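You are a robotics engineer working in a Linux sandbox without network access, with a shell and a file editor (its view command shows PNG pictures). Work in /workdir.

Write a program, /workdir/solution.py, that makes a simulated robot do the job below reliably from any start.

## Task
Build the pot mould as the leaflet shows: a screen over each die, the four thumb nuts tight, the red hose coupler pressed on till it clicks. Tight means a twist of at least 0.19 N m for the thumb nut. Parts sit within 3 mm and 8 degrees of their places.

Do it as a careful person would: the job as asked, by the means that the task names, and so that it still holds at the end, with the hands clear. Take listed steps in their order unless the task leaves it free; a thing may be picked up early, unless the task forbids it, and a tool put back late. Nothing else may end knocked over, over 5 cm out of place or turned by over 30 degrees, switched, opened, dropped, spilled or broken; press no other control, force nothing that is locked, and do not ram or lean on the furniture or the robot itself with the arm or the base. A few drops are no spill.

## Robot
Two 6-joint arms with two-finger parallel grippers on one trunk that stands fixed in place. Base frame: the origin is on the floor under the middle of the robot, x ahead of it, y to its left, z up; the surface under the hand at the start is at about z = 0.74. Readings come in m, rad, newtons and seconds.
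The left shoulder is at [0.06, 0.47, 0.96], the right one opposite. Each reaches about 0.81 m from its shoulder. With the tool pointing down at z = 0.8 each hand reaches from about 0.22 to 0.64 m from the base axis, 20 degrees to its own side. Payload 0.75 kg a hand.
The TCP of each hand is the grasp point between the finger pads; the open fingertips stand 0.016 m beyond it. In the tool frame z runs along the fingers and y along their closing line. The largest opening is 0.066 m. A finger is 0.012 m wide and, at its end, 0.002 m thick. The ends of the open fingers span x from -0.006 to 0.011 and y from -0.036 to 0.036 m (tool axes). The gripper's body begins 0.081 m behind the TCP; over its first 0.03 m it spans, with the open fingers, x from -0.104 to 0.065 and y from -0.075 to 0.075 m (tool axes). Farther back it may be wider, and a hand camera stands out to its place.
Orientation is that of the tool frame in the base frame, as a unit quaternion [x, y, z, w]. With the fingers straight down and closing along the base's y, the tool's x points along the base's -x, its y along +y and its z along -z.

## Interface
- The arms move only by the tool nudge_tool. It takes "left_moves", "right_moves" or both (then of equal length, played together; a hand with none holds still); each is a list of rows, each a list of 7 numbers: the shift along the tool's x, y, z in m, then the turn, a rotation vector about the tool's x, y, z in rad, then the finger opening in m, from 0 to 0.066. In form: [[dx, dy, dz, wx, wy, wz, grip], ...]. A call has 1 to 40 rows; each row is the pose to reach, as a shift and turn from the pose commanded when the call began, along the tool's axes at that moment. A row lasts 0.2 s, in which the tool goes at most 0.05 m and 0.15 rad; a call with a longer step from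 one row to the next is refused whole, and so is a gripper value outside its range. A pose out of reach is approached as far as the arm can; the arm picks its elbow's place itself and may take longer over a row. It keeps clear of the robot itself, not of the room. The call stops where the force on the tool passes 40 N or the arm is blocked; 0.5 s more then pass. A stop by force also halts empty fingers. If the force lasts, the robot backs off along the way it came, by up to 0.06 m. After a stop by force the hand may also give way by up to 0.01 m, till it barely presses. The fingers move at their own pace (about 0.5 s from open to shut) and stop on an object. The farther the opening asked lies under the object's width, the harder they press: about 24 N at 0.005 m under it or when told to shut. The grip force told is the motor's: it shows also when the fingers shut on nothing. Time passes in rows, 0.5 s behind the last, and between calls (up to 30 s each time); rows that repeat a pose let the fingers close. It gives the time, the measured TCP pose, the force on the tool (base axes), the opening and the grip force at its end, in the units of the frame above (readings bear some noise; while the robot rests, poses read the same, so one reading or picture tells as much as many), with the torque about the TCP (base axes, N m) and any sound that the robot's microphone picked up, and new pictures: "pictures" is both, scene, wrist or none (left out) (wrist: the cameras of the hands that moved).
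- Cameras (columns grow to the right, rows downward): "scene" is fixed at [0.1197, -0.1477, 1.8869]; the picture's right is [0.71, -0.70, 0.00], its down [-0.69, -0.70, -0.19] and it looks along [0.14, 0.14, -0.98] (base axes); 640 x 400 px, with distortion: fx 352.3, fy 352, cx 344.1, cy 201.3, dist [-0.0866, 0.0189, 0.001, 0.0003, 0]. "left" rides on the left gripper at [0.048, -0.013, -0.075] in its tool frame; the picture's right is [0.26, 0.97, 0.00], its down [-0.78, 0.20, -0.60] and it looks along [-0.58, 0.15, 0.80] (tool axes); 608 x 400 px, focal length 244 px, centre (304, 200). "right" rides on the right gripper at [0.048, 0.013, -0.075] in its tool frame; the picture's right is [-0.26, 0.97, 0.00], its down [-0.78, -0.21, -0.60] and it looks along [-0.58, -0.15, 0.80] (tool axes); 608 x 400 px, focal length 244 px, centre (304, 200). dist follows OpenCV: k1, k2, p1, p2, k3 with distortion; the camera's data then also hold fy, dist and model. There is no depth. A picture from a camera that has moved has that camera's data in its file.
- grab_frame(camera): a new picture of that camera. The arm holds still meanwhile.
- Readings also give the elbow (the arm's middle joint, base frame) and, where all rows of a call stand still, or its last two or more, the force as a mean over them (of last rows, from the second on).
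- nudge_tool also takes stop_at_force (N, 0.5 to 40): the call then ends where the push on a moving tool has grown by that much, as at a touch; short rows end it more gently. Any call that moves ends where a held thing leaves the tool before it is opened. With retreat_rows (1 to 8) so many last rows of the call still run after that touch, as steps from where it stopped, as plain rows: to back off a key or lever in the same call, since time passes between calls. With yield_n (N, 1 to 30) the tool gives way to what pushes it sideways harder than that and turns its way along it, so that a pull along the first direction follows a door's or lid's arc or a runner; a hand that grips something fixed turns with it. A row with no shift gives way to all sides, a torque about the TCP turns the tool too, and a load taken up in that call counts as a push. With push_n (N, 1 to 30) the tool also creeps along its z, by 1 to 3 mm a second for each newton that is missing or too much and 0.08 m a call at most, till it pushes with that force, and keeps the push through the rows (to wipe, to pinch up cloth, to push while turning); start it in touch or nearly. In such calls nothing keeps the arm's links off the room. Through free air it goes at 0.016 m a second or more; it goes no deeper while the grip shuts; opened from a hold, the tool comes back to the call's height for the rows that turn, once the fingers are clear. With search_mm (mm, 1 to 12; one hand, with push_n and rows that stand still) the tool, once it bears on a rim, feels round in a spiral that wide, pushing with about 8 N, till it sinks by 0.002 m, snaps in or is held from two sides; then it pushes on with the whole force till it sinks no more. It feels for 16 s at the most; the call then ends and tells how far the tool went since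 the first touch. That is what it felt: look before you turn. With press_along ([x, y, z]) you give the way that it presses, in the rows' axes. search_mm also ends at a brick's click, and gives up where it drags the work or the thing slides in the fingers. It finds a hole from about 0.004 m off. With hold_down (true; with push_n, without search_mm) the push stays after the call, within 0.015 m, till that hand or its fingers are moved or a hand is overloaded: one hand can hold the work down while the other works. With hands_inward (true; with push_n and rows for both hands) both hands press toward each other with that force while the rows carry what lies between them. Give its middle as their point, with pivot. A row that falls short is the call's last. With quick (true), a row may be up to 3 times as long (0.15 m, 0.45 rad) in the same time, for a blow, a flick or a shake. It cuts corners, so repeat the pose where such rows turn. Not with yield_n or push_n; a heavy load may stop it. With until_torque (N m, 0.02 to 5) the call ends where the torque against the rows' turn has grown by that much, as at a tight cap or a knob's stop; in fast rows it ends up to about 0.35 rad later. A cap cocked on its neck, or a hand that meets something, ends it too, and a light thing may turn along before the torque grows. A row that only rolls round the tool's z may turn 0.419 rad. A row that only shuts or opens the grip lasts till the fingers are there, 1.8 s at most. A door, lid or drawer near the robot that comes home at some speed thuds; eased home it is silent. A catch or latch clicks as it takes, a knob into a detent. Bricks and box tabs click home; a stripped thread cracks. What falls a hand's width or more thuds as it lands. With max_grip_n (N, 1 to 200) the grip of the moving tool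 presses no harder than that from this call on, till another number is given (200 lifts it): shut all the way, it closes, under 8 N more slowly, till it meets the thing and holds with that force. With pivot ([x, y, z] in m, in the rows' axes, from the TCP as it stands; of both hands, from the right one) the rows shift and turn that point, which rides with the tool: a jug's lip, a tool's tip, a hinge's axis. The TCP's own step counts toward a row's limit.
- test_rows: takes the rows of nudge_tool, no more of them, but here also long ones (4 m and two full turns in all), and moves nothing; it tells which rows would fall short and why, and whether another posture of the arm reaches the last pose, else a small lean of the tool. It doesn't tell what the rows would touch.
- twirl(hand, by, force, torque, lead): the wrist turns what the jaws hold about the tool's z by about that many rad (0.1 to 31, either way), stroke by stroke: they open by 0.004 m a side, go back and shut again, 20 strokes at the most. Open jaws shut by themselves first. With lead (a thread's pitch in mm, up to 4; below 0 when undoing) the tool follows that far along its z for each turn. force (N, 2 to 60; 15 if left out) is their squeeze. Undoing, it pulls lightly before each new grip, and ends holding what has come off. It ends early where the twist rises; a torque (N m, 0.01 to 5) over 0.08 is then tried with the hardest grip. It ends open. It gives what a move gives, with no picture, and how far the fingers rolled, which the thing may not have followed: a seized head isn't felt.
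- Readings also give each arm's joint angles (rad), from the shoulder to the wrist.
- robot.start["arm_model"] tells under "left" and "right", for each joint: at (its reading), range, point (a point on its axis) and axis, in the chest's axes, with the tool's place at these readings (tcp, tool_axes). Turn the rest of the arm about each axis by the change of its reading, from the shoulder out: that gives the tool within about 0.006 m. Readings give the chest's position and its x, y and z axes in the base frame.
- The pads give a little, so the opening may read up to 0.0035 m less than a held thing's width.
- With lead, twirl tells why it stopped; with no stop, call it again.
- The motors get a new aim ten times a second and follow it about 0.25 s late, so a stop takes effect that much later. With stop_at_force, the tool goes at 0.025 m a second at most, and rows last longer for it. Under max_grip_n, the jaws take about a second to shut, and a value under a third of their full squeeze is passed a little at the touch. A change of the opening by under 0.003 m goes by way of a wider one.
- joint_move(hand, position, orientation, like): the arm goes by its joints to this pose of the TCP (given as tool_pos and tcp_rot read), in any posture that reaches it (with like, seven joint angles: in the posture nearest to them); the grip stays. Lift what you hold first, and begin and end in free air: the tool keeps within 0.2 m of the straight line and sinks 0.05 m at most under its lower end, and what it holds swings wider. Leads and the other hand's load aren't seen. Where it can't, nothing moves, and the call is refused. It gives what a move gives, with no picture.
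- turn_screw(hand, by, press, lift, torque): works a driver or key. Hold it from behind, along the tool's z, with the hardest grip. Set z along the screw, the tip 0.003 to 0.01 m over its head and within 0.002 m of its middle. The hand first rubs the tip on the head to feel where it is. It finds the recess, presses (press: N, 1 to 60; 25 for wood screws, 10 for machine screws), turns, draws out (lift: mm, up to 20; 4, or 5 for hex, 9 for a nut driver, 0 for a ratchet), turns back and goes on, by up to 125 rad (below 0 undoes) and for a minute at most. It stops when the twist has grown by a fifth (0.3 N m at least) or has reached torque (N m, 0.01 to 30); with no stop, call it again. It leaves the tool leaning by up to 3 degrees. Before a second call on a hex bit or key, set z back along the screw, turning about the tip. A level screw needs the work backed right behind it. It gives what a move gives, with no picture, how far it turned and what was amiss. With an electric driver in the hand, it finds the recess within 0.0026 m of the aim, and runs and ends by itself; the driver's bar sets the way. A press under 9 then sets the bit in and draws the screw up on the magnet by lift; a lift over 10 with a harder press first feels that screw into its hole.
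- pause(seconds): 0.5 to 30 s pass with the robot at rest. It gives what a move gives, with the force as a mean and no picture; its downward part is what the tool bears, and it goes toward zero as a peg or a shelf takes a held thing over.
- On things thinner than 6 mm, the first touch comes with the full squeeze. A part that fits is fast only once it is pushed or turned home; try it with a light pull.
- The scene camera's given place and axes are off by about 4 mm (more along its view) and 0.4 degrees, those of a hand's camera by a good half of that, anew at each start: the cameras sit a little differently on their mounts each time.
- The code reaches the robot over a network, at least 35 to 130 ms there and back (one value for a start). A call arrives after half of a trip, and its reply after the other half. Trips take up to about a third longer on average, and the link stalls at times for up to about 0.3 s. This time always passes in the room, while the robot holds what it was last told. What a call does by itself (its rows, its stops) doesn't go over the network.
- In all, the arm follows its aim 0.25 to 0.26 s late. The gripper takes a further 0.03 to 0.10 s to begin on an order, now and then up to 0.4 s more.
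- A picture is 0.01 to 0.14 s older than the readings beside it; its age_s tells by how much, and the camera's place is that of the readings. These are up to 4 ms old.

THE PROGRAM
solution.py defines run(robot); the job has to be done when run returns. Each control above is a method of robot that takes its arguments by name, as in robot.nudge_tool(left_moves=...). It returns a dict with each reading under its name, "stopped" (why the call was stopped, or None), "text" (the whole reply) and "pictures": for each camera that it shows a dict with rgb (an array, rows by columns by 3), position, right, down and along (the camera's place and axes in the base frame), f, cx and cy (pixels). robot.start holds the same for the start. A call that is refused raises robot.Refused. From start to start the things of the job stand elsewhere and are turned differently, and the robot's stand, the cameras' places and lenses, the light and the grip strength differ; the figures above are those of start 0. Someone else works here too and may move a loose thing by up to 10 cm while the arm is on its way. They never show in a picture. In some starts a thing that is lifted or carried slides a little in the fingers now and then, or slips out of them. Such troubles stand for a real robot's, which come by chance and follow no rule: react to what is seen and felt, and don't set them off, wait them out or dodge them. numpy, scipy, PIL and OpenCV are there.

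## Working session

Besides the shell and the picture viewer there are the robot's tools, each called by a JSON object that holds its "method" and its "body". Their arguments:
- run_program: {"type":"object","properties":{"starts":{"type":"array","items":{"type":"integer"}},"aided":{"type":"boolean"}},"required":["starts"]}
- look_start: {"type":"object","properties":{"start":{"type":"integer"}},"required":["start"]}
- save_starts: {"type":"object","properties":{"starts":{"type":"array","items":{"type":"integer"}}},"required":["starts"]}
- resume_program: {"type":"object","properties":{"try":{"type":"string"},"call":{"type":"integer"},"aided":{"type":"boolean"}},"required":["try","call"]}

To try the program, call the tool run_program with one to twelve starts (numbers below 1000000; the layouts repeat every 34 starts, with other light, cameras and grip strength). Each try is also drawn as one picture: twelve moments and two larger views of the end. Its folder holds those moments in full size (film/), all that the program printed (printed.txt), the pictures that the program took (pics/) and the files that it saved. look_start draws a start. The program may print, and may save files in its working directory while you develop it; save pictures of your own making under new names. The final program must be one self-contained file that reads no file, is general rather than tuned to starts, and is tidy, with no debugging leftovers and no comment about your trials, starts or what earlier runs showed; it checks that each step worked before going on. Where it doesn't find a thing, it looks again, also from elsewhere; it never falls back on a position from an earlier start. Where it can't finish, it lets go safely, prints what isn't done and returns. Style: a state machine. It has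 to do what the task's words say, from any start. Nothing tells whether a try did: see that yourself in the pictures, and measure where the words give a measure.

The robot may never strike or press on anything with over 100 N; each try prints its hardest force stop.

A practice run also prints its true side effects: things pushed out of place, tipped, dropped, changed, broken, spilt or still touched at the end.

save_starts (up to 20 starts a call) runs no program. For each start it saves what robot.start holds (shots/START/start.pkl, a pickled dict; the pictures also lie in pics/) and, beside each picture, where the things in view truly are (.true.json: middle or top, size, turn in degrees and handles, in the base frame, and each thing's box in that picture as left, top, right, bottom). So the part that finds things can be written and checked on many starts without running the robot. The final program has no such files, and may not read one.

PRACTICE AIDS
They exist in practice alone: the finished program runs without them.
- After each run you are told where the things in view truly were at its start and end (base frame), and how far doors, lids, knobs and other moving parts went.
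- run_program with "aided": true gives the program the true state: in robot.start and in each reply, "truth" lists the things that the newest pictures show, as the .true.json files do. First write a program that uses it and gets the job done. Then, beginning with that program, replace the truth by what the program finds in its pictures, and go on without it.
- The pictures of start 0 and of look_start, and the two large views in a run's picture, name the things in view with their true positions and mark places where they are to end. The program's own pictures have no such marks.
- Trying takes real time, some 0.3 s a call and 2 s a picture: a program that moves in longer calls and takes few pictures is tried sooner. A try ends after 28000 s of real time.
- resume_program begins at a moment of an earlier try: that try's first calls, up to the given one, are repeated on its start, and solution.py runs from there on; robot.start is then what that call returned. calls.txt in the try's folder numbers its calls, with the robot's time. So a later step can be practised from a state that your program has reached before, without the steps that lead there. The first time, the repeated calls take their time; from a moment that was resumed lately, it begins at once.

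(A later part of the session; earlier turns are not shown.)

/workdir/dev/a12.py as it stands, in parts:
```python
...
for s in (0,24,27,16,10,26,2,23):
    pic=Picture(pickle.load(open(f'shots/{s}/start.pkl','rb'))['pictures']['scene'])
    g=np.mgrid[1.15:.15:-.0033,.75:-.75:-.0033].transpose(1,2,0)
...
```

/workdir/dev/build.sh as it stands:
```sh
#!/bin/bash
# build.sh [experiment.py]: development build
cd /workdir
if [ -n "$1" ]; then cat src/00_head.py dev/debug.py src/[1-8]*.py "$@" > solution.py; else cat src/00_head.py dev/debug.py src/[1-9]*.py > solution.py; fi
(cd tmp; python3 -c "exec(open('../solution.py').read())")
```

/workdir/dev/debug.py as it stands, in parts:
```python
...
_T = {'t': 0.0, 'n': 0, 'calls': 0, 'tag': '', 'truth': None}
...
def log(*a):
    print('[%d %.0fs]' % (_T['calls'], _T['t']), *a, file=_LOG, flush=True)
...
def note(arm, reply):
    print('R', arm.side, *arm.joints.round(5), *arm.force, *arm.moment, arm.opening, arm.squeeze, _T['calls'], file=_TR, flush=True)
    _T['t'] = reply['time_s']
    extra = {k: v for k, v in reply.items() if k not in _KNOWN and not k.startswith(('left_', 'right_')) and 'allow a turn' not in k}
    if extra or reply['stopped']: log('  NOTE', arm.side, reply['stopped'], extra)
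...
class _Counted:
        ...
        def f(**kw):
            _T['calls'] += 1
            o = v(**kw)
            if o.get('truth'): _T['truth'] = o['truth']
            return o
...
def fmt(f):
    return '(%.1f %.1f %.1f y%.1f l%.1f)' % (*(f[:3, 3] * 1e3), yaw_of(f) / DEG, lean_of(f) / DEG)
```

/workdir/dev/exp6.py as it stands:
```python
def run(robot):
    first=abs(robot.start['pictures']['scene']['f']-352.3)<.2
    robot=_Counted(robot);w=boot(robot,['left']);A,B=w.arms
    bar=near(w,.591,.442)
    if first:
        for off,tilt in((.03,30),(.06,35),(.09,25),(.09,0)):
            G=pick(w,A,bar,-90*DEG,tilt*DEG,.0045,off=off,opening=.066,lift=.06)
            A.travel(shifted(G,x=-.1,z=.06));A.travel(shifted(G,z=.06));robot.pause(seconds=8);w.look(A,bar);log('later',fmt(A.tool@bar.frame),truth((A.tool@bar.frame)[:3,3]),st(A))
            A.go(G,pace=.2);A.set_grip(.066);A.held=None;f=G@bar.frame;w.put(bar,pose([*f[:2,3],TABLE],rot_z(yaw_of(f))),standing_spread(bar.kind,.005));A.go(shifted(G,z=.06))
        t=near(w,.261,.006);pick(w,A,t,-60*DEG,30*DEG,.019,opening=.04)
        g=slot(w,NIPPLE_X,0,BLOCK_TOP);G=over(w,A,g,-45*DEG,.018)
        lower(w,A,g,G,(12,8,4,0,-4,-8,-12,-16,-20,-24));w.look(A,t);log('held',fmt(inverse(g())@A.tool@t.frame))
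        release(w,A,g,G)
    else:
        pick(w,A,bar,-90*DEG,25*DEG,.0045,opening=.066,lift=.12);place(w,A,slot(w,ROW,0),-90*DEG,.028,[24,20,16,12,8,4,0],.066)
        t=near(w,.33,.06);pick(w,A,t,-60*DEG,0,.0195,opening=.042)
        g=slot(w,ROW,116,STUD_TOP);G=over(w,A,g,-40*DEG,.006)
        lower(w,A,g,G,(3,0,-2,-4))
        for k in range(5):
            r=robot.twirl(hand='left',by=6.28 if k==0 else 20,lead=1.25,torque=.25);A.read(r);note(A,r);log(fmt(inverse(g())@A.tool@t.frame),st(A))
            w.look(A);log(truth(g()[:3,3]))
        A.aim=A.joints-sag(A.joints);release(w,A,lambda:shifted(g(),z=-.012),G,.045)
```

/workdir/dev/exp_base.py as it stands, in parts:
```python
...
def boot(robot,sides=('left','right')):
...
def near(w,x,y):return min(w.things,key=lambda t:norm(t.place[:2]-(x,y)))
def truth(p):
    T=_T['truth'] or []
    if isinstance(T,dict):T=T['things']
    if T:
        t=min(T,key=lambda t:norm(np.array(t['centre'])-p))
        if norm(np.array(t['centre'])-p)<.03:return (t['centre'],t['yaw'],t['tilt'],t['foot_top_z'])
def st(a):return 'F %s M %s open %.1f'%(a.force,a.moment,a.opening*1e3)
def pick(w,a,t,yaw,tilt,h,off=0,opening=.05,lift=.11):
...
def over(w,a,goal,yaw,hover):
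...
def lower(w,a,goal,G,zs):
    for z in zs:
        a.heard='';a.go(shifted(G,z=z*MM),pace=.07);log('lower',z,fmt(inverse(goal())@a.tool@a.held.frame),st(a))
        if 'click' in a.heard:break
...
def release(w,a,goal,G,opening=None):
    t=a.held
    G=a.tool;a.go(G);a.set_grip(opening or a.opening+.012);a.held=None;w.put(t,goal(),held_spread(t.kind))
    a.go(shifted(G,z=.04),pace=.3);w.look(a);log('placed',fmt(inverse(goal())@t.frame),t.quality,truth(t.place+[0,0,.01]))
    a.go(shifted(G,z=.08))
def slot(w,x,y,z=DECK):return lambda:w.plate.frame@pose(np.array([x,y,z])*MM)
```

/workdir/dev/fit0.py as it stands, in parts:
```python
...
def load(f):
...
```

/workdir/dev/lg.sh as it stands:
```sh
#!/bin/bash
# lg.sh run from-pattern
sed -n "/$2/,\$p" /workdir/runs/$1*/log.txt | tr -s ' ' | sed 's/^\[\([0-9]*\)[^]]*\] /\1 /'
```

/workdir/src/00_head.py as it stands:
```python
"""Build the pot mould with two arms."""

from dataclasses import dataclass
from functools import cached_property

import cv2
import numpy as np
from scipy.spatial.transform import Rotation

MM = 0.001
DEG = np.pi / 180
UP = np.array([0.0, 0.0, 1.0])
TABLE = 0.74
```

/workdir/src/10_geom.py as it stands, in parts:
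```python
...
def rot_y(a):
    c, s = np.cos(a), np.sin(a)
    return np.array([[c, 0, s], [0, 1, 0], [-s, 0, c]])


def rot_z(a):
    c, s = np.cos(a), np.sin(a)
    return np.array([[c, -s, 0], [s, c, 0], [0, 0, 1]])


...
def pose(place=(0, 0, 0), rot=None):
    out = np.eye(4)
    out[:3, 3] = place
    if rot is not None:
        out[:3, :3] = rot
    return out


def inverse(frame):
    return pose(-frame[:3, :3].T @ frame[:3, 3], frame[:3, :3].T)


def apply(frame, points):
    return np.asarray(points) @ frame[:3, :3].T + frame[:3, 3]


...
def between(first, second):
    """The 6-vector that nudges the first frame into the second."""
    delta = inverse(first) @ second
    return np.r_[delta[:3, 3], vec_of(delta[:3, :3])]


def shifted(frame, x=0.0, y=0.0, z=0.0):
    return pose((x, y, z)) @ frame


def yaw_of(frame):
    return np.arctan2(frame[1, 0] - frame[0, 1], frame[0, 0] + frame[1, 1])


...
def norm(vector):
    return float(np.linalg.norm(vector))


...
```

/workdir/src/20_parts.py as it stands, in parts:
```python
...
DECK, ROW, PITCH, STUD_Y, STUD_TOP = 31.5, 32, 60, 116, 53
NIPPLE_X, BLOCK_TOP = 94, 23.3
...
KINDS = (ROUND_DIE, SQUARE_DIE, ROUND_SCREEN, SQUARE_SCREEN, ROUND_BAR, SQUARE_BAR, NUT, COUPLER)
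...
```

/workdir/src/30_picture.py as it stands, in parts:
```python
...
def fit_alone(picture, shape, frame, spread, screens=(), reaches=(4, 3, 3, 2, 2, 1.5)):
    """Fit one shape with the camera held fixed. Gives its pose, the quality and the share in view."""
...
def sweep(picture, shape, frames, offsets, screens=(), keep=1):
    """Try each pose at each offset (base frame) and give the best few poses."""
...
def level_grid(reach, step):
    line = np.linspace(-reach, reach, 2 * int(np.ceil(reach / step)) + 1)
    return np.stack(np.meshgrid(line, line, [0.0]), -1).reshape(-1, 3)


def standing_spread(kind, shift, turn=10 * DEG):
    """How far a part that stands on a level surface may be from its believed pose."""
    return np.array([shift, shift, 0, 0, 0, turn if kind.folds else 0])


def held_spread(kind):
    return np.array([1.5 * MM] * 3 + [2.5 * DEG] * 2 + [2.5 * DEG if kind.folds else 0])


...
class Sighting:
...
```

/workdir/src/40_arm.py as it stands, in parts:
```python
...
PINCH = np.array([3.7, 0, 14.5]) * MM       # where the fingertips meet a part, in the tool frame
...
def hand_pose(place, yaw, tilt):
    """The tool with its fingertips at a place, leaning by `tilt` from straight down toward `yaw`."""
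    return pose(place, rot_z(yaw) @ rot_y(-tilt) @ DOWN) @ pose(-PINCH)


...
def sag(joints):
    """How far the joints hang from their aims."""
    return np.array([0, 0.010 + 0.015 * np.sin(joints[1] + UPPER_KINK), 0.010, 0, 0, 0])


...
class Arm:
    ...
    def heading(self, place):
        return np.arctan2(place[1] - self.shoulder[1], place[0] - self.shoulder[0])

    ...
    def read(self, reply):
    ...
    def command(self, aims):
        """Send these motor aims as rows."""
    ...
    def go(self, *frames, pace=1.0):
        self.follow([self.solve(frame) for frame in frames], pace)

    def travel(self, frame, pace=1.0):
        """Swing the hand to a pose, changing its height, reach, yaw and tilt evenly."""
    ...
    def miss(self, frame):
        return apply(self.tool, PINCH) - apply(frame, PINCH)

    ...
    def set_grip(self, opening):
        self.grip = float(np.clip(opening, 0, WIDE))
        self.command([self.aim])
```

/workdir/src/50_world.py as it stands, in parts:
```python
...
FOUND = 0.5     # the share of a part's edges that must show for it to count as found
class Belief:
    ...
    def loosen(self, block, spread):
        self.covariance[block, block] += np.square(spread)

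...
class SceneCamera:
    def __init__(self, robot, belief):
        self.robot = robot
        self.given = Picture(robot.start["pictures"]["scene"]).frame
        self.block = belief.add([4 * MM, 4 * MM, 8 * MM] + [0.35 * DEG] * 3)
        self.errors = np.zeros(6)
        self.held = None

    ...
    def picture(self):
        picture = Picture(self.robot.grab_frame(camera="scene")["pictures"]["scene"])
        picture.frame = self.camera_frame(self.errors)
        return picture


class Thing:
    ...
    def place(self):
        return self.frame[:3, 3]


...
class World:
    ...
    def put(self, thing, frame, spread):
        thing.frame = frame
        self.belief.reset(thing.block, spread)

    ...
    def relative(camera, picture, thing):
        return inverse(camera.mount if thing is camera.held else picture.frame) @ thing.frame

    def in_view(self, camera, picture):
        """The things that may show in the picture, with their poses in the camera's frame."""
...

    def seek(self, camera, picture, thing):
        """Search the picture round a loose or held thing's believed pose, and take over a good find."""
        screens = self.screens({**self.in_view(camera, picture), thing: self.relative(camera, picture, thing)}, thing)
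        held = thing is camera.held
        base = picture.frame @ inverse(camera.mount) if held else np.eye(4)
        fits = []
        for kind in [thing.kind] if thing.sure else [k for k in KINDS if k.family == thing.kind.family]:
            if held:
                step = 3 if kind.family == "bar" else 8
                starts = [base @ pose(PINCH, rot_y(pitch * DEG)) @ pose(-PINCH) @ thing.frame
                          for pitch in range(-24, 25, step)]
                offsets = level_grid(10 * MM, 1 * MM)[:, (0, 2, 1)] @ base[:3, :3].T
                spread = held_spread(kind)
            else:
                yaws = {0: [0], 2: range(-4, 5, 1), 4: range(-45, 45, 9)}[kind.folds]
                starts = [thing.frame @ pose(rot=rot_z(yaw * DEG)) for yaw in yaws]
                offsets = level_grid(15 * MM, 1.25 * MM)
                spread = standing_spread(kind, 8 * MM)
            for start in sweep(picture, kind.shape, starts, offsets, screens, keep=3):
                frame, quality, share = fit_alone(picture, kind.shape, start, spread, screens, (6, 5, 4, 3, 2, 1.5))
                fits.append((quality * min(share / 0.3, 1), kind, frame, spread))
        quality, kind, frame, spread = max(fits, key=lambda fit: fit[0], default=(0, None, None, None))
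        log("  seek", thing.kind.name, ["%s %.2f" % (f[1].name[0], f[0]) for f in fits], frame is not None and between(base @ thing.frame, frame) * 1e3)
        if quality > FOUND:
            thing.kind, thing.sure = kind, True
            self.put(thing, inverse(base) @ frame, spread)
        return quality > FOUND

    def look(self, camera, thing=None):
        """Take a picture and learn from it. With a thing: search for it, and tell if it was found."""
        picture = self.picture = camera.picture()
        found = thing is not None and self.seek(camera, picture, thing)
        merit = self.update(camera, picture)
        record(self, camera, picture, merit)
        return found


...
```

```bash
cd /workdir && python3 - <<'E'
s=open('src/50_world.py').read()
a=s.index("    def seek(self");b=s.index("    def look(self")
s=s[:a]+'''    def screens_of(self, camera, picture, thing):
        return self.screens({**self.in_view(camera, picture), thing: self.relative(camera, picture, thing)}, thing)

    def seek_held(self, arm, picture):
        """Find the held part in the picture, also if it has slid or swung in the fingers."""
        thing, tool = arm.held, picture.frame @ inverse(arm.mount)
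        shape, spread = thing.kind.shape, held_spread(thing.kind)
        frame, quality, _ = fit_alone(picture, shape, tool @ thing.frame, spread)
        starts = [tool @ pose(PINCH, rot_y(swing * DEG)) @ pose(-PINCH) @ thing.frame
                  for swing in range(-24, 25, 3 if thing.kind.family == "bar" else 8)]
        offsets = level_grid(10 * MM, 1 * MM)[:, (0, 2, 1)] @ tool[:3, :3].T
        fits = [fit_alone(picture, shape, start, spread) for start in sweep(picture, shape, starts, offsets, keep=3)]
        frame, best, _ = max(fits + [(frame, quality + 0.08, 1)], key=lambda fit: fit[1])
        moved = between(tool @ thing.frame, frame)
        log("  held", thing.kind.name, "%.2f" % quality, ["%.2f" % f[1] for f in fits], moved * 1e3)
        if best > quality + 0.08 or norm(moved[:3]) > 1.5 * MM:
            self.put(thing, inverse(tool) @ frame, spread)
        else:
            self.belief.loosen(thing.block, spread / 4)
        return best > FOUND

    def seek_standing(self, camera, picture, thing):
        """Find a standing part in the picture round its believed pose, and tell round from square."""
        screens, fits = self.screens_of(camera, picture, thing), []
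        for kind in [thing.kind] if thing.sure else [k for k in KINDS if k.family == thing.kind.family]:
            yaws = {0: [0], 2: range(-4, 5), 4: range(-45, 45, 9)}[kind.folds]
            starts = [thing.frame @ pose(rot=rot_z(yaw * DEG)) for yaw in yaws]
            spread = standing_spread(kind, 8 * MM) + np.array([0, 0, 0.3 * MM, 0.2 * DEG, 0.2 * DEG, 0])
            for start in sweep(picture, kind.shape, starts, level_grid(15 * MM, 1.25 * MM), screens, keep=2):
                frame, quality, share = fit_alone(picture, kind.shape, start, spread, screens)
                fits.append(Sighting(kind, frame, quality * min(share / 0.3, 1)))
        best = max(fits, key=lambda fit: fit.merit, default=Sighting(thing.kind, thing.frame, 0))
        log("  seek", thing.kind.name, ["%s %.2f" % (f.kind.name[0], f.merit) for f in fits], between(thing.frame, best.frame) * 1e3)
        if best.merit > FOUND:
            thing.kind, thing.sure = best.kind, True
            level = pose((*best.frame[:2, 3], thing.place[2]), rot_z(yaw_of(best.frame)))
            self.put(thing, level, standing_spread(best.kind, 8 * MM))
        return best.merit > FOUND

'''+s[b:]
s=s.replace("found = thing is not None and self.seek(camera, picture, thing)","""found = thing is not None and (self.seek_held(camera, picture) if thing is camera.held
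                                       else self.seek_standing(camera, picture, thing))""")
open('src/50_world.py','w').write(s)
import pickle
print([pickle.load(open(f'shots/{s}/start.pkl','rb'))['pictures']['scene']['f'] for s in (0,34,68)])
F=[pickle.load(open(f'shots/{s}/start.pkl','rb'))['pictures']['scene']['f'] for s in (0,34,68)]
open('dev/exp6.py','w').write('''
def run(robot):
    which=%r.index(robot.start['pictures']['scene']['f'])
    robot=_Counted(robot);w=boot(robot,['left']);A,B=w.arms
    bar=near(w,.591,.442)
    if which==0:
        t=near(w,.261,.006);pick(w,A,t,-60*DEG,30*DEG,.019,opening=.04)
        g=slot(w,NIPPLE_X,0,BLOCK_TOP);G=over(w,A,g,-45*DEG,.018)
        lower(w,A,g,G,(12,8,4,0,-4,-8,-12,-16,-20,-24));w.look(A,t);log('held',fmt(inverse(g())@A.tool@t.frame))
        release(w,A,g,G);return
    pick(w,A,bar,-90*DEG,25*DEG,.0045,opening=.066,lift=.12);place(w,A,slot(w,ROW,0),-90*DEG,.028,[22,18,16,14,10,0],.066)
    log('NUT');tilt=(0 if which==1 else 25)*DEG
    t=near(w,.33,.06);pick(w,A,t,-60*DEG,tilt,.0195,opening=.042)
    g=slot(w,ROW,116,STUD_TOP);G=over(w,A,g,(-40 if which==1 else 40)*DEG,.006)
    lower(w,A,g,G,(3,0,-2,-4))
    if which==1:
        for k in range(5):
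            r=robot.twirl(hand='left',by=6.28 if k==0 else 20,lead=1.25,torque=.25);A.read(r);note(A,r);log(fmt(inverse(g())@A.tool@t.frame),st(A))
            w.look(A);log(truth(g()[:3,3]))
        A.aim=A.joints-sag(A.joints)
    else:
        z=.0195-.003
        for k in range(24):
            H=lambda y:hand_pose(g()[:3,3]+[0,0,z],y*DEG,tilt)
            A.go(*[H(y) for y in range(20,-121,-20)]);log(k,'%%.1f'%%(z*1e3),A.miss(H(-120))*1e3,st(A),truth(g()[:3,3]))
            A.set_grip(.04);A.held=None;z-=.00055;z=max(z,.008);w.put(t,shifted(g(),z=z-.0195+.002),[.0005,.0005,.003,0,0,0]);w.look(A);log('   z %%.1f'%%((t.place-g()[:3,3])[2]*1e3),t.quality)
            if t.quality>.5:z=(t.place-g()[:3,3])[2]+.0195
            A.go(*[H(y) for y in range(-100,41,20)]);A.set_grip(0)
        A.held=t
    release(w,A,lambda:shifted(g(),z=-.012),G,.045)
'''%F)
E
dev/build.sh dev/exp_base.py dev/exp6.py
```

```text
[352.3, 364.7, 526.5]
```

{"method": "run_program", "body": {"starts": [0,34,68], "aided": true}}

```text
start 0: the program ran to its end; ended at 100 s after 58 calls; force stops 0; side effects: none; picture: runs/016_start0/film.png
truly, at the start (base frame, m): round die middle [0.597, 0.214, 0.757], turned -51.0 degrees; round screen middle [0.287, -0.46, 0.758], turned -173.0 degrees; round die middle [0.383, 0.383, 0.757], turned 14.0 degrees; round screen middle [0.456, -0.393, 0.758], turned -97.0 degrees; round die middle [0.273, 0.328, 0.757], turned -56.0 degrees; round screen middle [0.369, -0.38, 0.758], turned 140.0 degrees; round-hole clamp bar middle [0.595, 0.442, 0.745], turned -138.0 degrees; square die middle [0.473, 0.249, 0.757], turned -3.0 degrees; square screen middle [0.356, -0.195, 0.758], turned 74.0 degrees; square die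 middle [0.348, 0.555, 0.757], turned -160.0 degrees; square screen middle [0.276, -0.222, 0.758], turned -72.0 degrees; square die middle [0.405, 0.266, 0.757], turned 105.0 degrees; square screen middle [0.276, -0.365, 0.758], turned -99.0 degrees; square-hole clamp bar middle [0.575, -0.225, 0.745], turned -69.0 degrees; thumb nut middle [0.33, 0.239, 0.754], turned -40.0 degrees; thumb nut middle [0.335, 0.06, 0.754], turned 40.0 degrees
truly, at the end (base frame, m): round screen middle [0.287, -0.46, 0.758], turned -173.0 degrees; round die middle [0.383, 0.383, 0.757], turned 14.0 degrees; round screen middle [0.456, -0.393, 0.758], turned -97.0 degrees; round die middle [0.273, 0.328, 0.757], turned -56.0 degrees; round screen middle [0.369, -0.38, 0.758], turned 140.0 degrees; round-hole clamp bar middle [0.595, 0.442, 0.745], turned -138.0 degrees; square die middle [0.473, 0.249, 0.757], turned -3.0 degrees; square screen middle [0.356, -0.195, 0.758], turned 74.0 degrees; square screen middle [0.276, -0.222, 0.758], turned -72.0 degrees; square die middle [0.405, 0.266, 0.757], turned 105.0 degrees; square screen middle [0.276, -0.365, 0.758], turned -99.0 degrees; square-hole clamp bar middle [0.575, -0.225, 0.745], turned -69.0 degrees; thumb nut middle [0.33, 0.239, 0.754], turned -40.0 degrees; thumb nut middle [0.335, 0.06, 0.754], turned 40.0 degrees; thumb nut middle [0.328, -0.069, 0.754], turned 63.0 degrees; thumb nut middle [0.572, 0.086, 0.754], turned 32.0 degrees

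start 34: the program ran to its end; ended at 367 s after 89 calls; force stops 0; side effects: none; picture: runs/016_start34/film.png
truly, at the start (base frame, m): round die middle [0.597, 0.214, 0.757], turned -51.0 degrees; round screen middle [0.287, -0.46, 0.758], turned -173.0 degrees; round die middle [0.383, 0.383, 0.757], turned 14.0 degrees; round screen middle [0.456, -0.393, 0.758], turned -97.0 degrees; round die middle [0.273, 0.328, 0.757], turned -56.0 degrees; round screen middle [0.369, -0.38, 0.758], turned 140.0 degrees; round-hole clamp bar middle [0.595, 0.442, 0.745], turned -138.0 degrees; square die middle [0.473, 0.249, 0.757], turned -3.0 degrees; square screen middle [0.356, -0.195, 0.758], turned 74.0 degrees; square die middle [0.348, 0.555, 0.757], turned -160.0 degrees; square screen middle [0.276, -0.222, 0.758], turned -72.0 degrees; square die middle [0.405, 0.266, 0.757], turned 105.0 degrees; square screen middle [0.276, -0.365, 0.758], turned -99.0 degrees; square-hole clamp bar middle [0.575, -0.225, 0.745], turned -69.0 degrees; thumb nut middle [0.33, 0.239, 0.754], turned -40.0 degrees; thumb nut middle [0.335, 0.06, 0.754], turned 40.0 degrees
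truly, at the end (base frame, m): round die middle [0.597, 0.214, 0.757], turned -51.0 degrees; round screen middle [0.287, -0.46, 0.758], turned -173.0 degrees; round die middle [0.383, 0.383, 0.757], turned 14.0 degrees; round screen middle [0.456, -0.393, 0.758], turned -97.0 degrees; round screen middle [0.369, -0.38, 0.758], turned 140.0 degrees; round-hole clamp bar middle [0.478, 0.029, 0.777], turned 90.0 degrees; square die middle [0.473, 0.249, 0.757], turned -3.0 degrees; square screen middle [0.356, -0.195, 0.758], turned 74.0 degrees; square die middle [0.348, 0.555, 0.757], turned -160.0 degrees; square screen middle [0.276, -0.222, 0.758], turned -72.0 degrees; square die middle [0.405, 0.266, 0.757], turned 105.0 degrees; square screen middle [0.276, -0.365, 0.758], turned -99.0 degrees; square-hole clamp bar middle [0.575, -0.225, 0.745], turned -69.0 degrees; thumb nut middle [0.477, 0.146, 0.796], turned -158.0 degrees; thumb nut middle [0.328, -0.069, 0.754], turned 63.0 degrees; hose coupler middle [0.266, 0.006, 0.762], turned -53.0 degrees

start 68: the program ran to its end; ended at 460 s after 248 calls; force stops 0; side effects: none; picture: runs/016_start68/film.png
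truly, at the start (base frame, m): round die middle [0.596, 0.214, 0.757], turned -51.0 degrees; round screen middle [0.287, -0.46, 0.758], turned -173.0 degrees; round die middle [0.383, 0.384, 0.757], turned 14.0 degrees; round screen middle [0.456, -0.393, 0.758], turned -97.0 degrees; round die middle [0.273, 0.328, 0.757], turned -56.0 degrees; round screen middle [0.369, -0.379, 0.758], turned 140.0 degrees; round-hole clamp bar middle [0.595, 0.443, 0.745], turned -138.0 degrees; square die middle [0.473, 0.249, 0.757], turned -3.0 degrees; square screen middle [0.356, -0.195, 0.758], turned 74.0 degrees; square die middle [0.348, 0.555, 0.757], turned -159.0 degrees; square screen middle [0.276, -0.221, 0.758], turned -72.0 degrees; square die middle [0.405, 0.266, 0.757], turned 105.0 degrees; square screen middle [0.276, -0.365, 0.758], turned -99.0 degrees; square-hole clamp bar middle [0.575, -0.225, 0.745], turned -69.0 degrees; thumb nut middle [0.329, 0.239, 0.754], turned -40.0 degrees; thumb nut middle [0.334, 0.06, 0.754], turned 40.0 degrees
truly, at the end (base frame, m): round die middle [0.596, 0.214, 0.757], turned -51.0 degrees; round screen middle [0.287, -0.46, 0.758], turned -173.0 degrees; round die middle [0.383, 0.384, 0.757], turned 14.0 degrees; round screen middle [0.456, -0.393, 0.758], turned -97.0 degrees; round die middle [0.273, 0.328, 0.757], turned -56.0 degrees; round screen middle [0.369, -0.379, 0.758], turned 140.0 degrees; round-hole clamp bar middle [0.477, 0.03, 0.777], turned 90.0 degrees; square die middle [0.473, 0.249, 0.757], turned -3.0 degrees; square screen middle [0.356, -0.195, 0.758], turned 74.0 degrees; square die middle [0.348, 0.555, 0.757], turned -159.0 degrees; square screen middle [0.276, -0.221, 0.758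], turned -72.0 degrees; square die middle [0.405, 0.266, 0.757], turned 105.0 degrees; square screen middle [0.276, -0.365, 0.758], turned -99.0 degrees; square-hole clamp bar middle [0.575, -0.225, 0.745], turned -69.0 degrees; thumb nut middle [0.329, 0.239, 0.754], turned -40.0 degrees; thumb nut middle [0.477, 0.146, 0.796], turned -95.0 degrees
```

```bash
cd /workdir; dev/lg.sh 015_start0 BOOTED | grep -v 'look' | cut -c1-200; for s in 34 68; do dev/lg.sh 015_start$s NUT | grep -v 'look' | cut -c1-200 | head -100; done
```

```text
sed: can't read /workdir/runs/015_start0*/log.txt: No such file or directory
sed: can't read /workdir/runs/015_start34*/log.txt: No such file or directory
sed: can't read /workdir/runs/015_start68*/log.txt: No such file or directory
```

```bash
cd /workdir && cat > dev/lg.sh <<'E'
#!/bin/bash
# lg.sh start from-pattern : log of the newest run of that start
d=$(ls -d /workdir/runs/*_start$1 | tail -1)
sed -n "/$2/,\$p" $d/log.txt | tr -s ' ' | sed 's/^\[\([0-9]*\)[^]]*\] /\1 /'
E
dev/lg.sh 0 BOOTED | grep -v 'look\|settle' | cut -c1-200; for s in 34 68; do dev/lg.sh $s NUT | grep -v 'look\|settle' | cut -c1-200 | head -100; done
```

```text
23 BOOTED
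26 seek hose coupler ['h 0.66'] [ 0.74 0.61 0. 0.41 -0.9 0. ]
28 seek hose coupler ['h 0.61'] [-0.51 1.37 0.38 -0.42 3.51 0. ]
28 seen (260.9 5.6 740.0 y0.0 l0.0) 0.612530376519604 None
30 down F [0.3 1. 2.8] M [0.08 0.12 0. ] open 40.0 [1.01 0.62 0.93]
31 shut F [0. 1.3 3.2] M [ 0. 0.02 -0.03] open 19.3
32 up F [-0.7 -0.5 -1.8] M [-0.02 -0.01 0.02] open 19.3 [-0.16 1.79 -2.13]
33 held hose coupler 0.60 ['0.72', '0.60', '0.50'] [ 0.19 2.21 2.85 -65.12 -55.32 0.88]
33 held (259.7 8.9 850.0 y0.3 l2.6) None
38 held hose coupler 0.75 ['0.75', '0.78', '0.63'] [ 0.23 -0.33 -0.5 -0.8 1. -0. ]
42 over (0.9 0.4 17.3 y15.1 l0.3) None
43 lower 12 (0.7 -2.0 16.4 y14.8 l0.7) F [-0.8 0.7 0.5] M [-0.02 -0.01 0.02] open 19.3
44 lower 8 (2.9 -3.5 16.5 y15.2 l1.4) F [-0.8 0.7 3.2] M [-0.05 -0.03 -0.01] open 19.3
45 lower 4 (3.3 -3.9 16.3 y15.0 l1.5) F [-0.5 1. 4.1] M [ 0.05 0. -0.02] open 19.3
46 lower 0 (4.7 -5.0 16.2 y15.1 l2.0) F [-2. 1.9 6.3] M [-0.02 -0.03 0.05] open 19.3
47 lower -4 (6.2 -6.8 15.0 y15.2 l2.5) F [-1.6 1.9 8. ] M [-0.03 -0.03 0.01] open 19.7
48 lower -8 (7.3 -7.7 14.4 y15.2 l2.8) F [-1.4 1.1 9. ] M [-0.02 -0.05 0.02] open 19.7
49 lower -12 (8.5 -8.8 13.3 y15.0 l3.5) F [ 0. 0.3 11.2] M [-0.04 -0.04 0.01] open 19.7
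50 lower -16 (9.4 -9.5 12.6 y15.0 l3.6) F [ 0. -1.3 11.5] M [ 0.08 0.04 -0.01] open 19.7
51 lower -20 (11.0 -10.9 11.6 y15.1 l4.0) F [-1.4 -0.5 14.2] M [0.05 0.07 0.02] open 19.7
52 lower -24 (12.6 -12.5 10.4 y15.2 l4.4) F [ 2.9 -2.5 12.3] M [ 0.04 0.07 -0.01] open 19.7
53 held hose coupler 0.35 ['0.63', '0.57', '0.46'] [ -4.03 7.44 2.92 396.43 219.57 -5.29]
53 held (6.7 -6.1 12.0 y14.8 l22.1)
57 placed (-0.2 0.0 0.0 y0.0 l0.0) 0.11666771062451853 None
54 NUT
56 seek thumb nut ['t 0.76'] [-0.05 0.27 -0.03 -0.26 -0.28 -0. ]
59 seek thumb nut ['t 0.73'] [-0.42 0.66 -0.08 -0.14 -0.09 -0. ]
59 seen (345.0 54.2 740.0 y-0.0 l0.0) 0.7119860802200435 ([0.335, 0.06, 0.754], 40.0, 0, [0.74, 0.768])
63 down F [0.7 0. 0.7] M [-0.01 0.04 0.01] open 41.7 [ 0.28 -0.78 1.41]
64 shut F [-0.3 0.7 4.1] M [0.02 0. 0.03] open 26.3
65 up F [ 0.6 0.5 -2. ] M [-0.02 0.01 0.01] open 26.3 [-1.38 1.6 -0.25]
66 held thumb nut 0.66 ['0.68', '0.70', '0.65'] [-0.2 0.44 -0.58 -5.77 10.77 0.01]
66 held (340.0 57.0 848.3 y-0.3 l0.7) ([0.333, 0.062, 0.863], 40.0, 1, [0.848, 0.877])
69 held thumb nut 0.70 ['0.70', '0.71', '0.69'] [-0.52 -0.28 -0.11 -8.97 20.62 0. ]
70 over (0.0 -0.1 5.8 y19.9 l0.3) ([0.477, 0.146, 0.813], 60.0, 1, [0.798, 0.827])
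71 lower 3 (0.7 1.7 2.7 y20.0 l0.3) F [-0.8 0.5 -0.6] M [-0.01 0.06 -0.01] open 26.3
72 lower 0 (0.5 0.2 0.8 y20.2 l0.1) F [-1.7 1.6 0.3] M [ 0.01 -0.03 0.01] open 26.3
73 lower -2 (0.2 0.1 -1.4 y20.2 l0.1) F [0.3 1.7 0.7] M [-0.15 0.23 -0.01] open 26.3
74 lower -4 (0.4 0.2 -1.4 y20.1 l0.1) F [-1. 1.9 6.2] M [-0.14 0.15 0.04] open 26.3
75 NOTE left None {'fingers rolled': 6.283, 'strokes': 4}
75 (-4.3 3.6 -2.4 y20.7 l0.8) F [ 1.2 -1.5 -0.6] M [ 0.04 -0.02 0.03] open 42.0
76 ([0.477, 0.146, 0.804], 62.0, 0, [0.79, 0.818])
77 NOTE left None {'fingers rolled': 18.326, 'strokes': 7}
77 (3.0 -0.4 -20.8 y-125.5 l2.9) F [-2.3 0.6 -0.7] M [-0.04 -0.03 0.03] open 42.3
78 ([0.477, 0.146, 0.801], 94.0, 0, [0.787, 0.815])
79 NOTE left None {'fingers rolled': 8.919, 'strokes': 6}
79 (10.4 5.8 -28.7 y-144.4 l3.3) F [-0.4 0.9 0.1] M [ 0.04 -0.01 0. ] open 61.6
80 ([0.477, 0.146, 0.799], -94.0, 0, [0.785, 0.813])
81 NOTE left the twist at the wrist rose to the torque asked for {'fingers rolled': 13.753, 'strokes': 7}
81 (-0.7 0.3 -26.4 y-13.5 l1.8) F [-0.1 -0.3 -0.2] M [ 0. -0.01 -0.02] open 65.8
82 ([0.477, 0.146, 0.796], -161.0, 0, [0.782, 0.81])
83 NOTE left the twist at the wrist rose to the torque asked for {'fingers rolled': 0.087, 'strokes': 2}
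83 (-1.0 2.1 -28.6 y-20.9 l2.1) F [-0.9 0.5 0.6] M [-0.01 -0.06 -0.03] open 39.7
84 ([0.477, 0.146, 0.796], -158.0, 0, [0.782, 0.81])
88 placed (0.3 -0.0 0.5 y-0.0 l0.3) 0.7473667585847699 ([0.477, 0.146, 0.796], -158.0, 0, [0.782, 0.81])
55 NUT
57 seek thumb nut ['t 0.73'] [-0.92 0.28 -0.02 -0.05 -0.14 0. ]
59 seek thumb nut ['t 0.80'] [-0.33 0.65 0.03 0.61 -0.52 -0. ]
59 seen (334.6 53.5 740.0 y-0.0 l0.0) 0.8014848985520648 ([0.334, 0.06, 0.754], 40.0, 0, [0.74, 0.768])
62 down F [-1.2 -0.6 0.9] M [ 0.07 0.03 -0.01] open 42.2 [ 0.16 0.77 -1.86]
63 shut F [-0.6 -0.4 0.5] M [ 0.01 0.02 -0.01] open 26.8
64 up F [ 0.7 -0.4 -0.6] M [ 0.01 0.02 -0.05] open 26.8 [-2.02 1.8 -3.9 ]
65 held thumb nut 0.78 ['0.78', '0.51', '0.63'] [ 0.7 0.02 0.11 -1.02 -14.17 -0. ]
65 held (332.4 55.6 847.6 y-0.2 l0.4) ([0.332, 0.062, 0.861], 40.0, 1, [0.847, 0.876])
68 held thumb nut 0.81 ['0.81', '0.73', '0.57'] [-0.02 0.01 -0.03 -0.34 4.92 0. ]
71 over (0.7 -0.2 5.6 y99.9 l0.3) ([0.478, 0.146, 0.812], 140.0, 1, [0.798, 0.826])
72 lower 3 (0.2 -1.6 4.9 y99.9 l0.5) F [-0.5 0. 1. ] M [ 0.04 -0.06 0.01] open 26.8
73 lower 0 (0.5 -1.5 2.0 y99.7 l0.3) F [-0.3 0.1 1.1] M [0.01 0.04 0. ] open 26.8
74 lower -2 (-0.2 -0.2 -0.7 y100.0 l0.3) F [-2.1 0.9 5.2] M [-0.11 -0.05 0. ] open 26.8
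75 lower -4 (-0.1 -0.2 -0.7 y100.0 l0.2) F [-1.2 2.6 4. ] M [ 0.02 0.08 -0.02] open 26.8
77 0 16.5 [ 0.36 0.48 -0.2 ] F [-1.7 1.3 1.5] M [0.16 0.08 0.11] open 26.8 ([0.477, 0.146, 0.805], -19.0, 0, [0.791, 0.819])
79 z -1.9 0.8114525378933927
84 1 17.6 [ 0.12 0.61 -2.14] F [-1.9 0.3 0.5] M [ 0.01 -0.17 0.08] open 26.6 ([0.477, 0.146, 0.804], -180.0, 0, [0.79, 0.818])
86 z -2.4 0.8064867405565233
91 2 17.1 [ 0.51 0.73 -1.19] F [-1.8 1. -0.2] M [ 0. -0.12 0.08] open 26.6 ([0.477, 0.146, 0.804], 19.0, 0, [0.79, 0.818])
93 z -2.9 0.7979607062394899
98 3 16.6 [ 0.49 1.07 -1.17] F [-0.9 0.4 0.4] M [ 0.04 -0.18 0.08] open 26.6 ([0.477, 0.146, 0.803], -141.0, 0, [0.789, 0.817])
100 z -3.5 0.8035168272736392
105 4 16.0 [ 0.58 0.78 -1.09] F [-2.8 0.1 0. ] M [-0.15 -0.22 0.13] open 26.5 ([0.477, 0.146, 0.803], 60.0, 0, [0.789, 0.817])
107 z -4.0 0.8048601739435426
112 5 15.5 [-0.07 -0.45 -2.01] F [-1.3 0.6 0.3] M [-0.01 -0.21 0.05] open 26.2 ([0.477, 0.146, 0.802], -99.0, 0, [0.788, 0.816])
114 z -4.6 0.7801143994660042
119 6 14.9 [ 0.23 0.28 -2.49] F [ 0.4 -1. 0. ] M [ 0.08 -0.05 0.08] open 26.6 ([0.477, 0.146, 0.802], 102.0, 0, [0.788, 0.816])
121 z -5.2 0.7792572569976168
126 7 14.3 [ 0.24 0.2 -2.03] F [-1.7 -0.9 0.6] M [-0.1 -0.15 0.07] open 26.5 ([0.477, 0.146, 0.801], -56.0, 0, [0.787, 0.815])
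128 z -5.8 0.783962608206415
133 8 13.7 [ 0.73 1.28 -2.97] F [-0.2 -0.3 -0.2] M [ 0.06 -0.07 0.1 ] open 26.5 ([0.477, 0.146, 0.8], 144.0, 0, [0.786, 0.814])
135 z -6.3 0.7992422288473013
140 9 13.2 [ 0.29 0.13 -2.07] F [-2.4 -1.3 0.2] M [-0.1 -0.26 0.07] open 26.4 ([0.477, 0.146, 0.8], -15.0, 0, [0.786, 0.814])
142 z -6.9 0.800055291929544
147 10 12.6 [ 0.08 0.1 -2.29] F [ 0. -1.1 -0.5] M [ 0.07 -0.13 0.13] open 26.4 ([0.477, 0.146, 0.799], -175.0, 0, [0.785, 0.813])
149 z -7.5 0.747193904652185
154 11 12.0 [ 0.58 1. -2.77] F [-0.5 0.7 -0.6] M [ 0.08 -0.01 0.05] open 26.6 ([0.477, 0.146, 0.799], 24.0, 0, [0.785, 0.813])
156 z -8.0 0.797558975903548
161 12 11.5 [ 0.86 1.63 -2.2 ] F [-1. 1.7 0.6] M [0.11 0.05 0.09] open 26.3 ([0.477, 0.146, 0.798], -138.0, 0, [0.784, 0.812])
163 z -8.6 0.7819234906577388
168 13 10.9 [ 0.14 0.55 -2.26] F [0.2 0. 0.2] M [0.23 0.12 0.11] open 26.5 ([0.477, 0.146, 0.798], 63.0, 0, [0.784, 0.812])
170 z -9.2 0.774471721935382
175 14 10.3 [ 0.55 0.93 -2.34] F [-0.4 -0.3 0.3] M [ 0.09 -0.07 0.11] open 26.4 ([0.477, 0.146, 0.797], -96.0, 0, [0.783, 0.811])
177 z -9.7 0.7796250239804375
182 15 9.8 [ 0.51 0.53 -1.63] F [-3.1 0.5 -0.6] M [-0.05 0.01 0.03] open 26.5 ([0.477, 0.146, 0.797], 105.0, 0, [0.783, 0.811])
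184 z -10.3 0.7751706583926402
189 16 9.2 [ 0.89 1.07 -2.8 ] F [-3. 1.7 0.7] M [-0.1 -0.26 0.08] open 26.4 ([0.477, 0.146, 0.796], -54.0, 0, [0.782, 0.81])
191 z -10.9 0.7768418765209035
196 17 8.6 [ 1.11 1.43 -1.13] F [-2.5 1.7 1.2] M [-0.04 -0.04 0.37] open 26.6 ([0.477, 0.146, 0.796], -87.0, 0, [0.782, 0.81])
198 z -10.9 0.7936353385571294
203 18 8.6 [ 0.35 0.56 -1.93] F [-0.9 0.9 0.1] M [ 0. -0.1 0.4] open 26.6 ([0.477, 0.146, 0.796], -90.0, 0, [0.782, 0.81])
205 z -10.9 0.7870706820348659
210 19 8.6 [ 1.31 2.05 -1.27] F [-3.2 0.9 0.7] M [-0.04 -0.15 0.4 ] open 26.6 ([0.477, 0.146, 0.796], -91.0, 0, [0.782, 0.81])
212 z -11.0 0.7717558731412411
217 20 8.5 [ 0.56 0.87 -0.87] F [-1.3 -0.6 -0.2] M [-0.12 -0.03 0.39] open 26.4 ([0.477, 0.146, 0.796], -92.0, 0, [0.782, 0.81])
219 z -10.8 0.7773382703650518
224 21 8.7 [ 1.9 3.23 -1.61] F [-1.5 1.4 0.2] M [-0.02 -0.1 0.45] open 26.4 ([0.477, 0.146, 0.796], -93.0, 0, [0.782, 0.81])
226 z -10.9 0.7707666017904848
231 22 8.6 [ 0.05 0.09 -0.57] F [-1. 0. 1.2] M [-0.03 0.01 0.44] open 26.4 ([0.477, 0.146, 0.796], -94.0, 0, [0.782, 0.81])
233 z -10.8 0.7589599884170967
238 23 8.7 [-0.4 -1.2 -0.56] F [-3.1 0.7 1.4] M [-0.06 -0.09 0.32] open 26.3 ([0.477, 0.146, 0.796], -95.0, 0, [0.782, 0.81])
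240 z -10.9 0.774855402188084
247 placed (-0.1 0.4 0.3 y-0.0 l0.9) 0.7459465518237085 ([0.477, 0.146, 0.796], -95.0, 0, [0.782, 0.81])
```

```bash
cd /workdir
ls runs/016_start0/*.jpg | tr '\n' ' '; ls runs/016_start0/pics | tail -8; python3 - <<'E'
import cv2,numpy as np
R='runs/016_start0/'
I=[cv2.resize(cv2.imread(R+f)[60:560,380:880],None,fx=1.2,fy=1.2) for f in ('v0028_l.jpg','v0033_l.jpg','v0038_l.jpg')]
cv2.imwrite('tmp/m.png',np.hstack(I))
E
```

```text
runs/016_start0/v0005_s.jpg runs/016_start0/v0009_l.jpg runs/016_start0/v0012_l.jpg runs/016_start0/v0016_l.jpg runs/016_start0/v0019_l.jpg runs/016_start0/v0023_l.jpg runs/016_start0/v0026_l.jpg runs/016_start0/v0028_l.jpg runs/016_start0/v0033_l.jpg runs/016_start0/v0038_l.jpg runs/016_start0/v0053_l.jpg runs/016_start0/v0057_l.jpg 041_left.json
041_left.png
047_left.json
047_left.png
066_left.json
066_left.png
071_left.json
071_left.png
```

View /workdir/tmp/m.png

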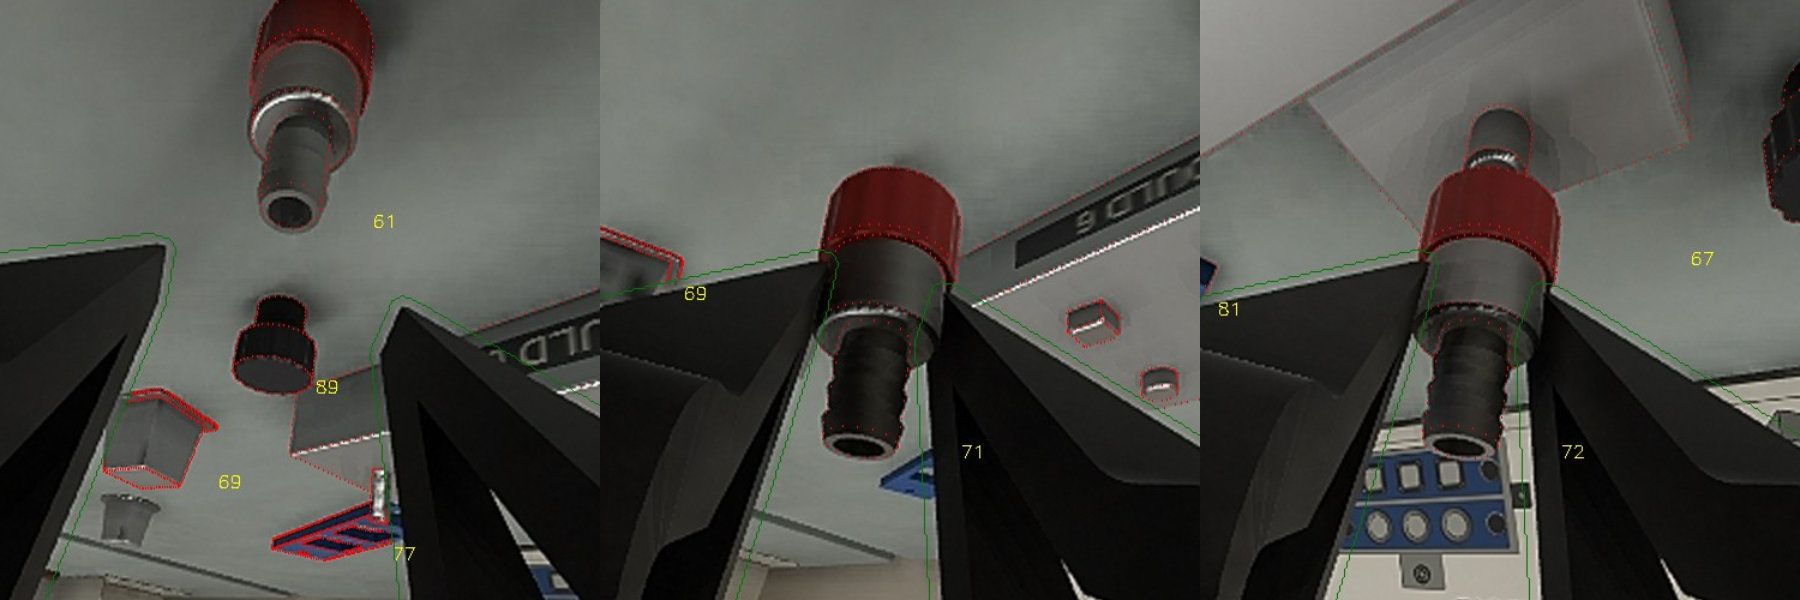

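```bash
cd /workdir && cat > dev/exp7.py <<'E'
def run(robot):
    robot=_Counted(robot);w=boot(robot,['right']);B,A=w.arms;D=[]
    def keep(t):
        p=w.picture;D.append((t.kind.name,cv2.imencode('.png',p.rgb)[1],p.frame,p.focal,p.centre,np.packbits(p.blind),t.frame))
    for xy in((.266,.006),(.328,-.069),(.356,-.195),(.369,-.38)):
        t=near(w,*xy);h=A.heading(t.place);A.travel(hand_pose(t.place+(0,0,.11),h,.3));w.look(A,t)
        for dy,tilt in((0,0),(40,20),(-40,35)):
            u=rot_z(h+dy*DEG)[:,0]
            A.travel(hand_pose(t.place+(0,0,t.kind.height+.012)-u*tilt*.0006,h+dy*DEG,tilt*DEG),.5);A.command([A.aim]);w.look(A,t);keep(t)
        A.go(shifted(A.tool,z=.06))
    for loc in((94,0,50),(32,-116,68),(-32,-116,68)):
        p=apply(w.plate.frame,np.array(loc)*MM);h=A.heading(p)
        for dy,tilt in((30,25),(-25,35)):
            A.travel(hand_pose(p-rot_z(h+dy*DEG)[:,0]*.015,h+dy*DEG,tilt*DEG),.5);A.command([A.aim]);w.look(A);keep(w.plate)
        A.go(shifted(A.tool,z=.04))
    _pickle.dump(D,open('d.pkl','wb'))
    for t in _T['truth']:log(t)
E
dev/build.sh dev/exp_base.py dev/exp7.py
```

```text
(no output)
```

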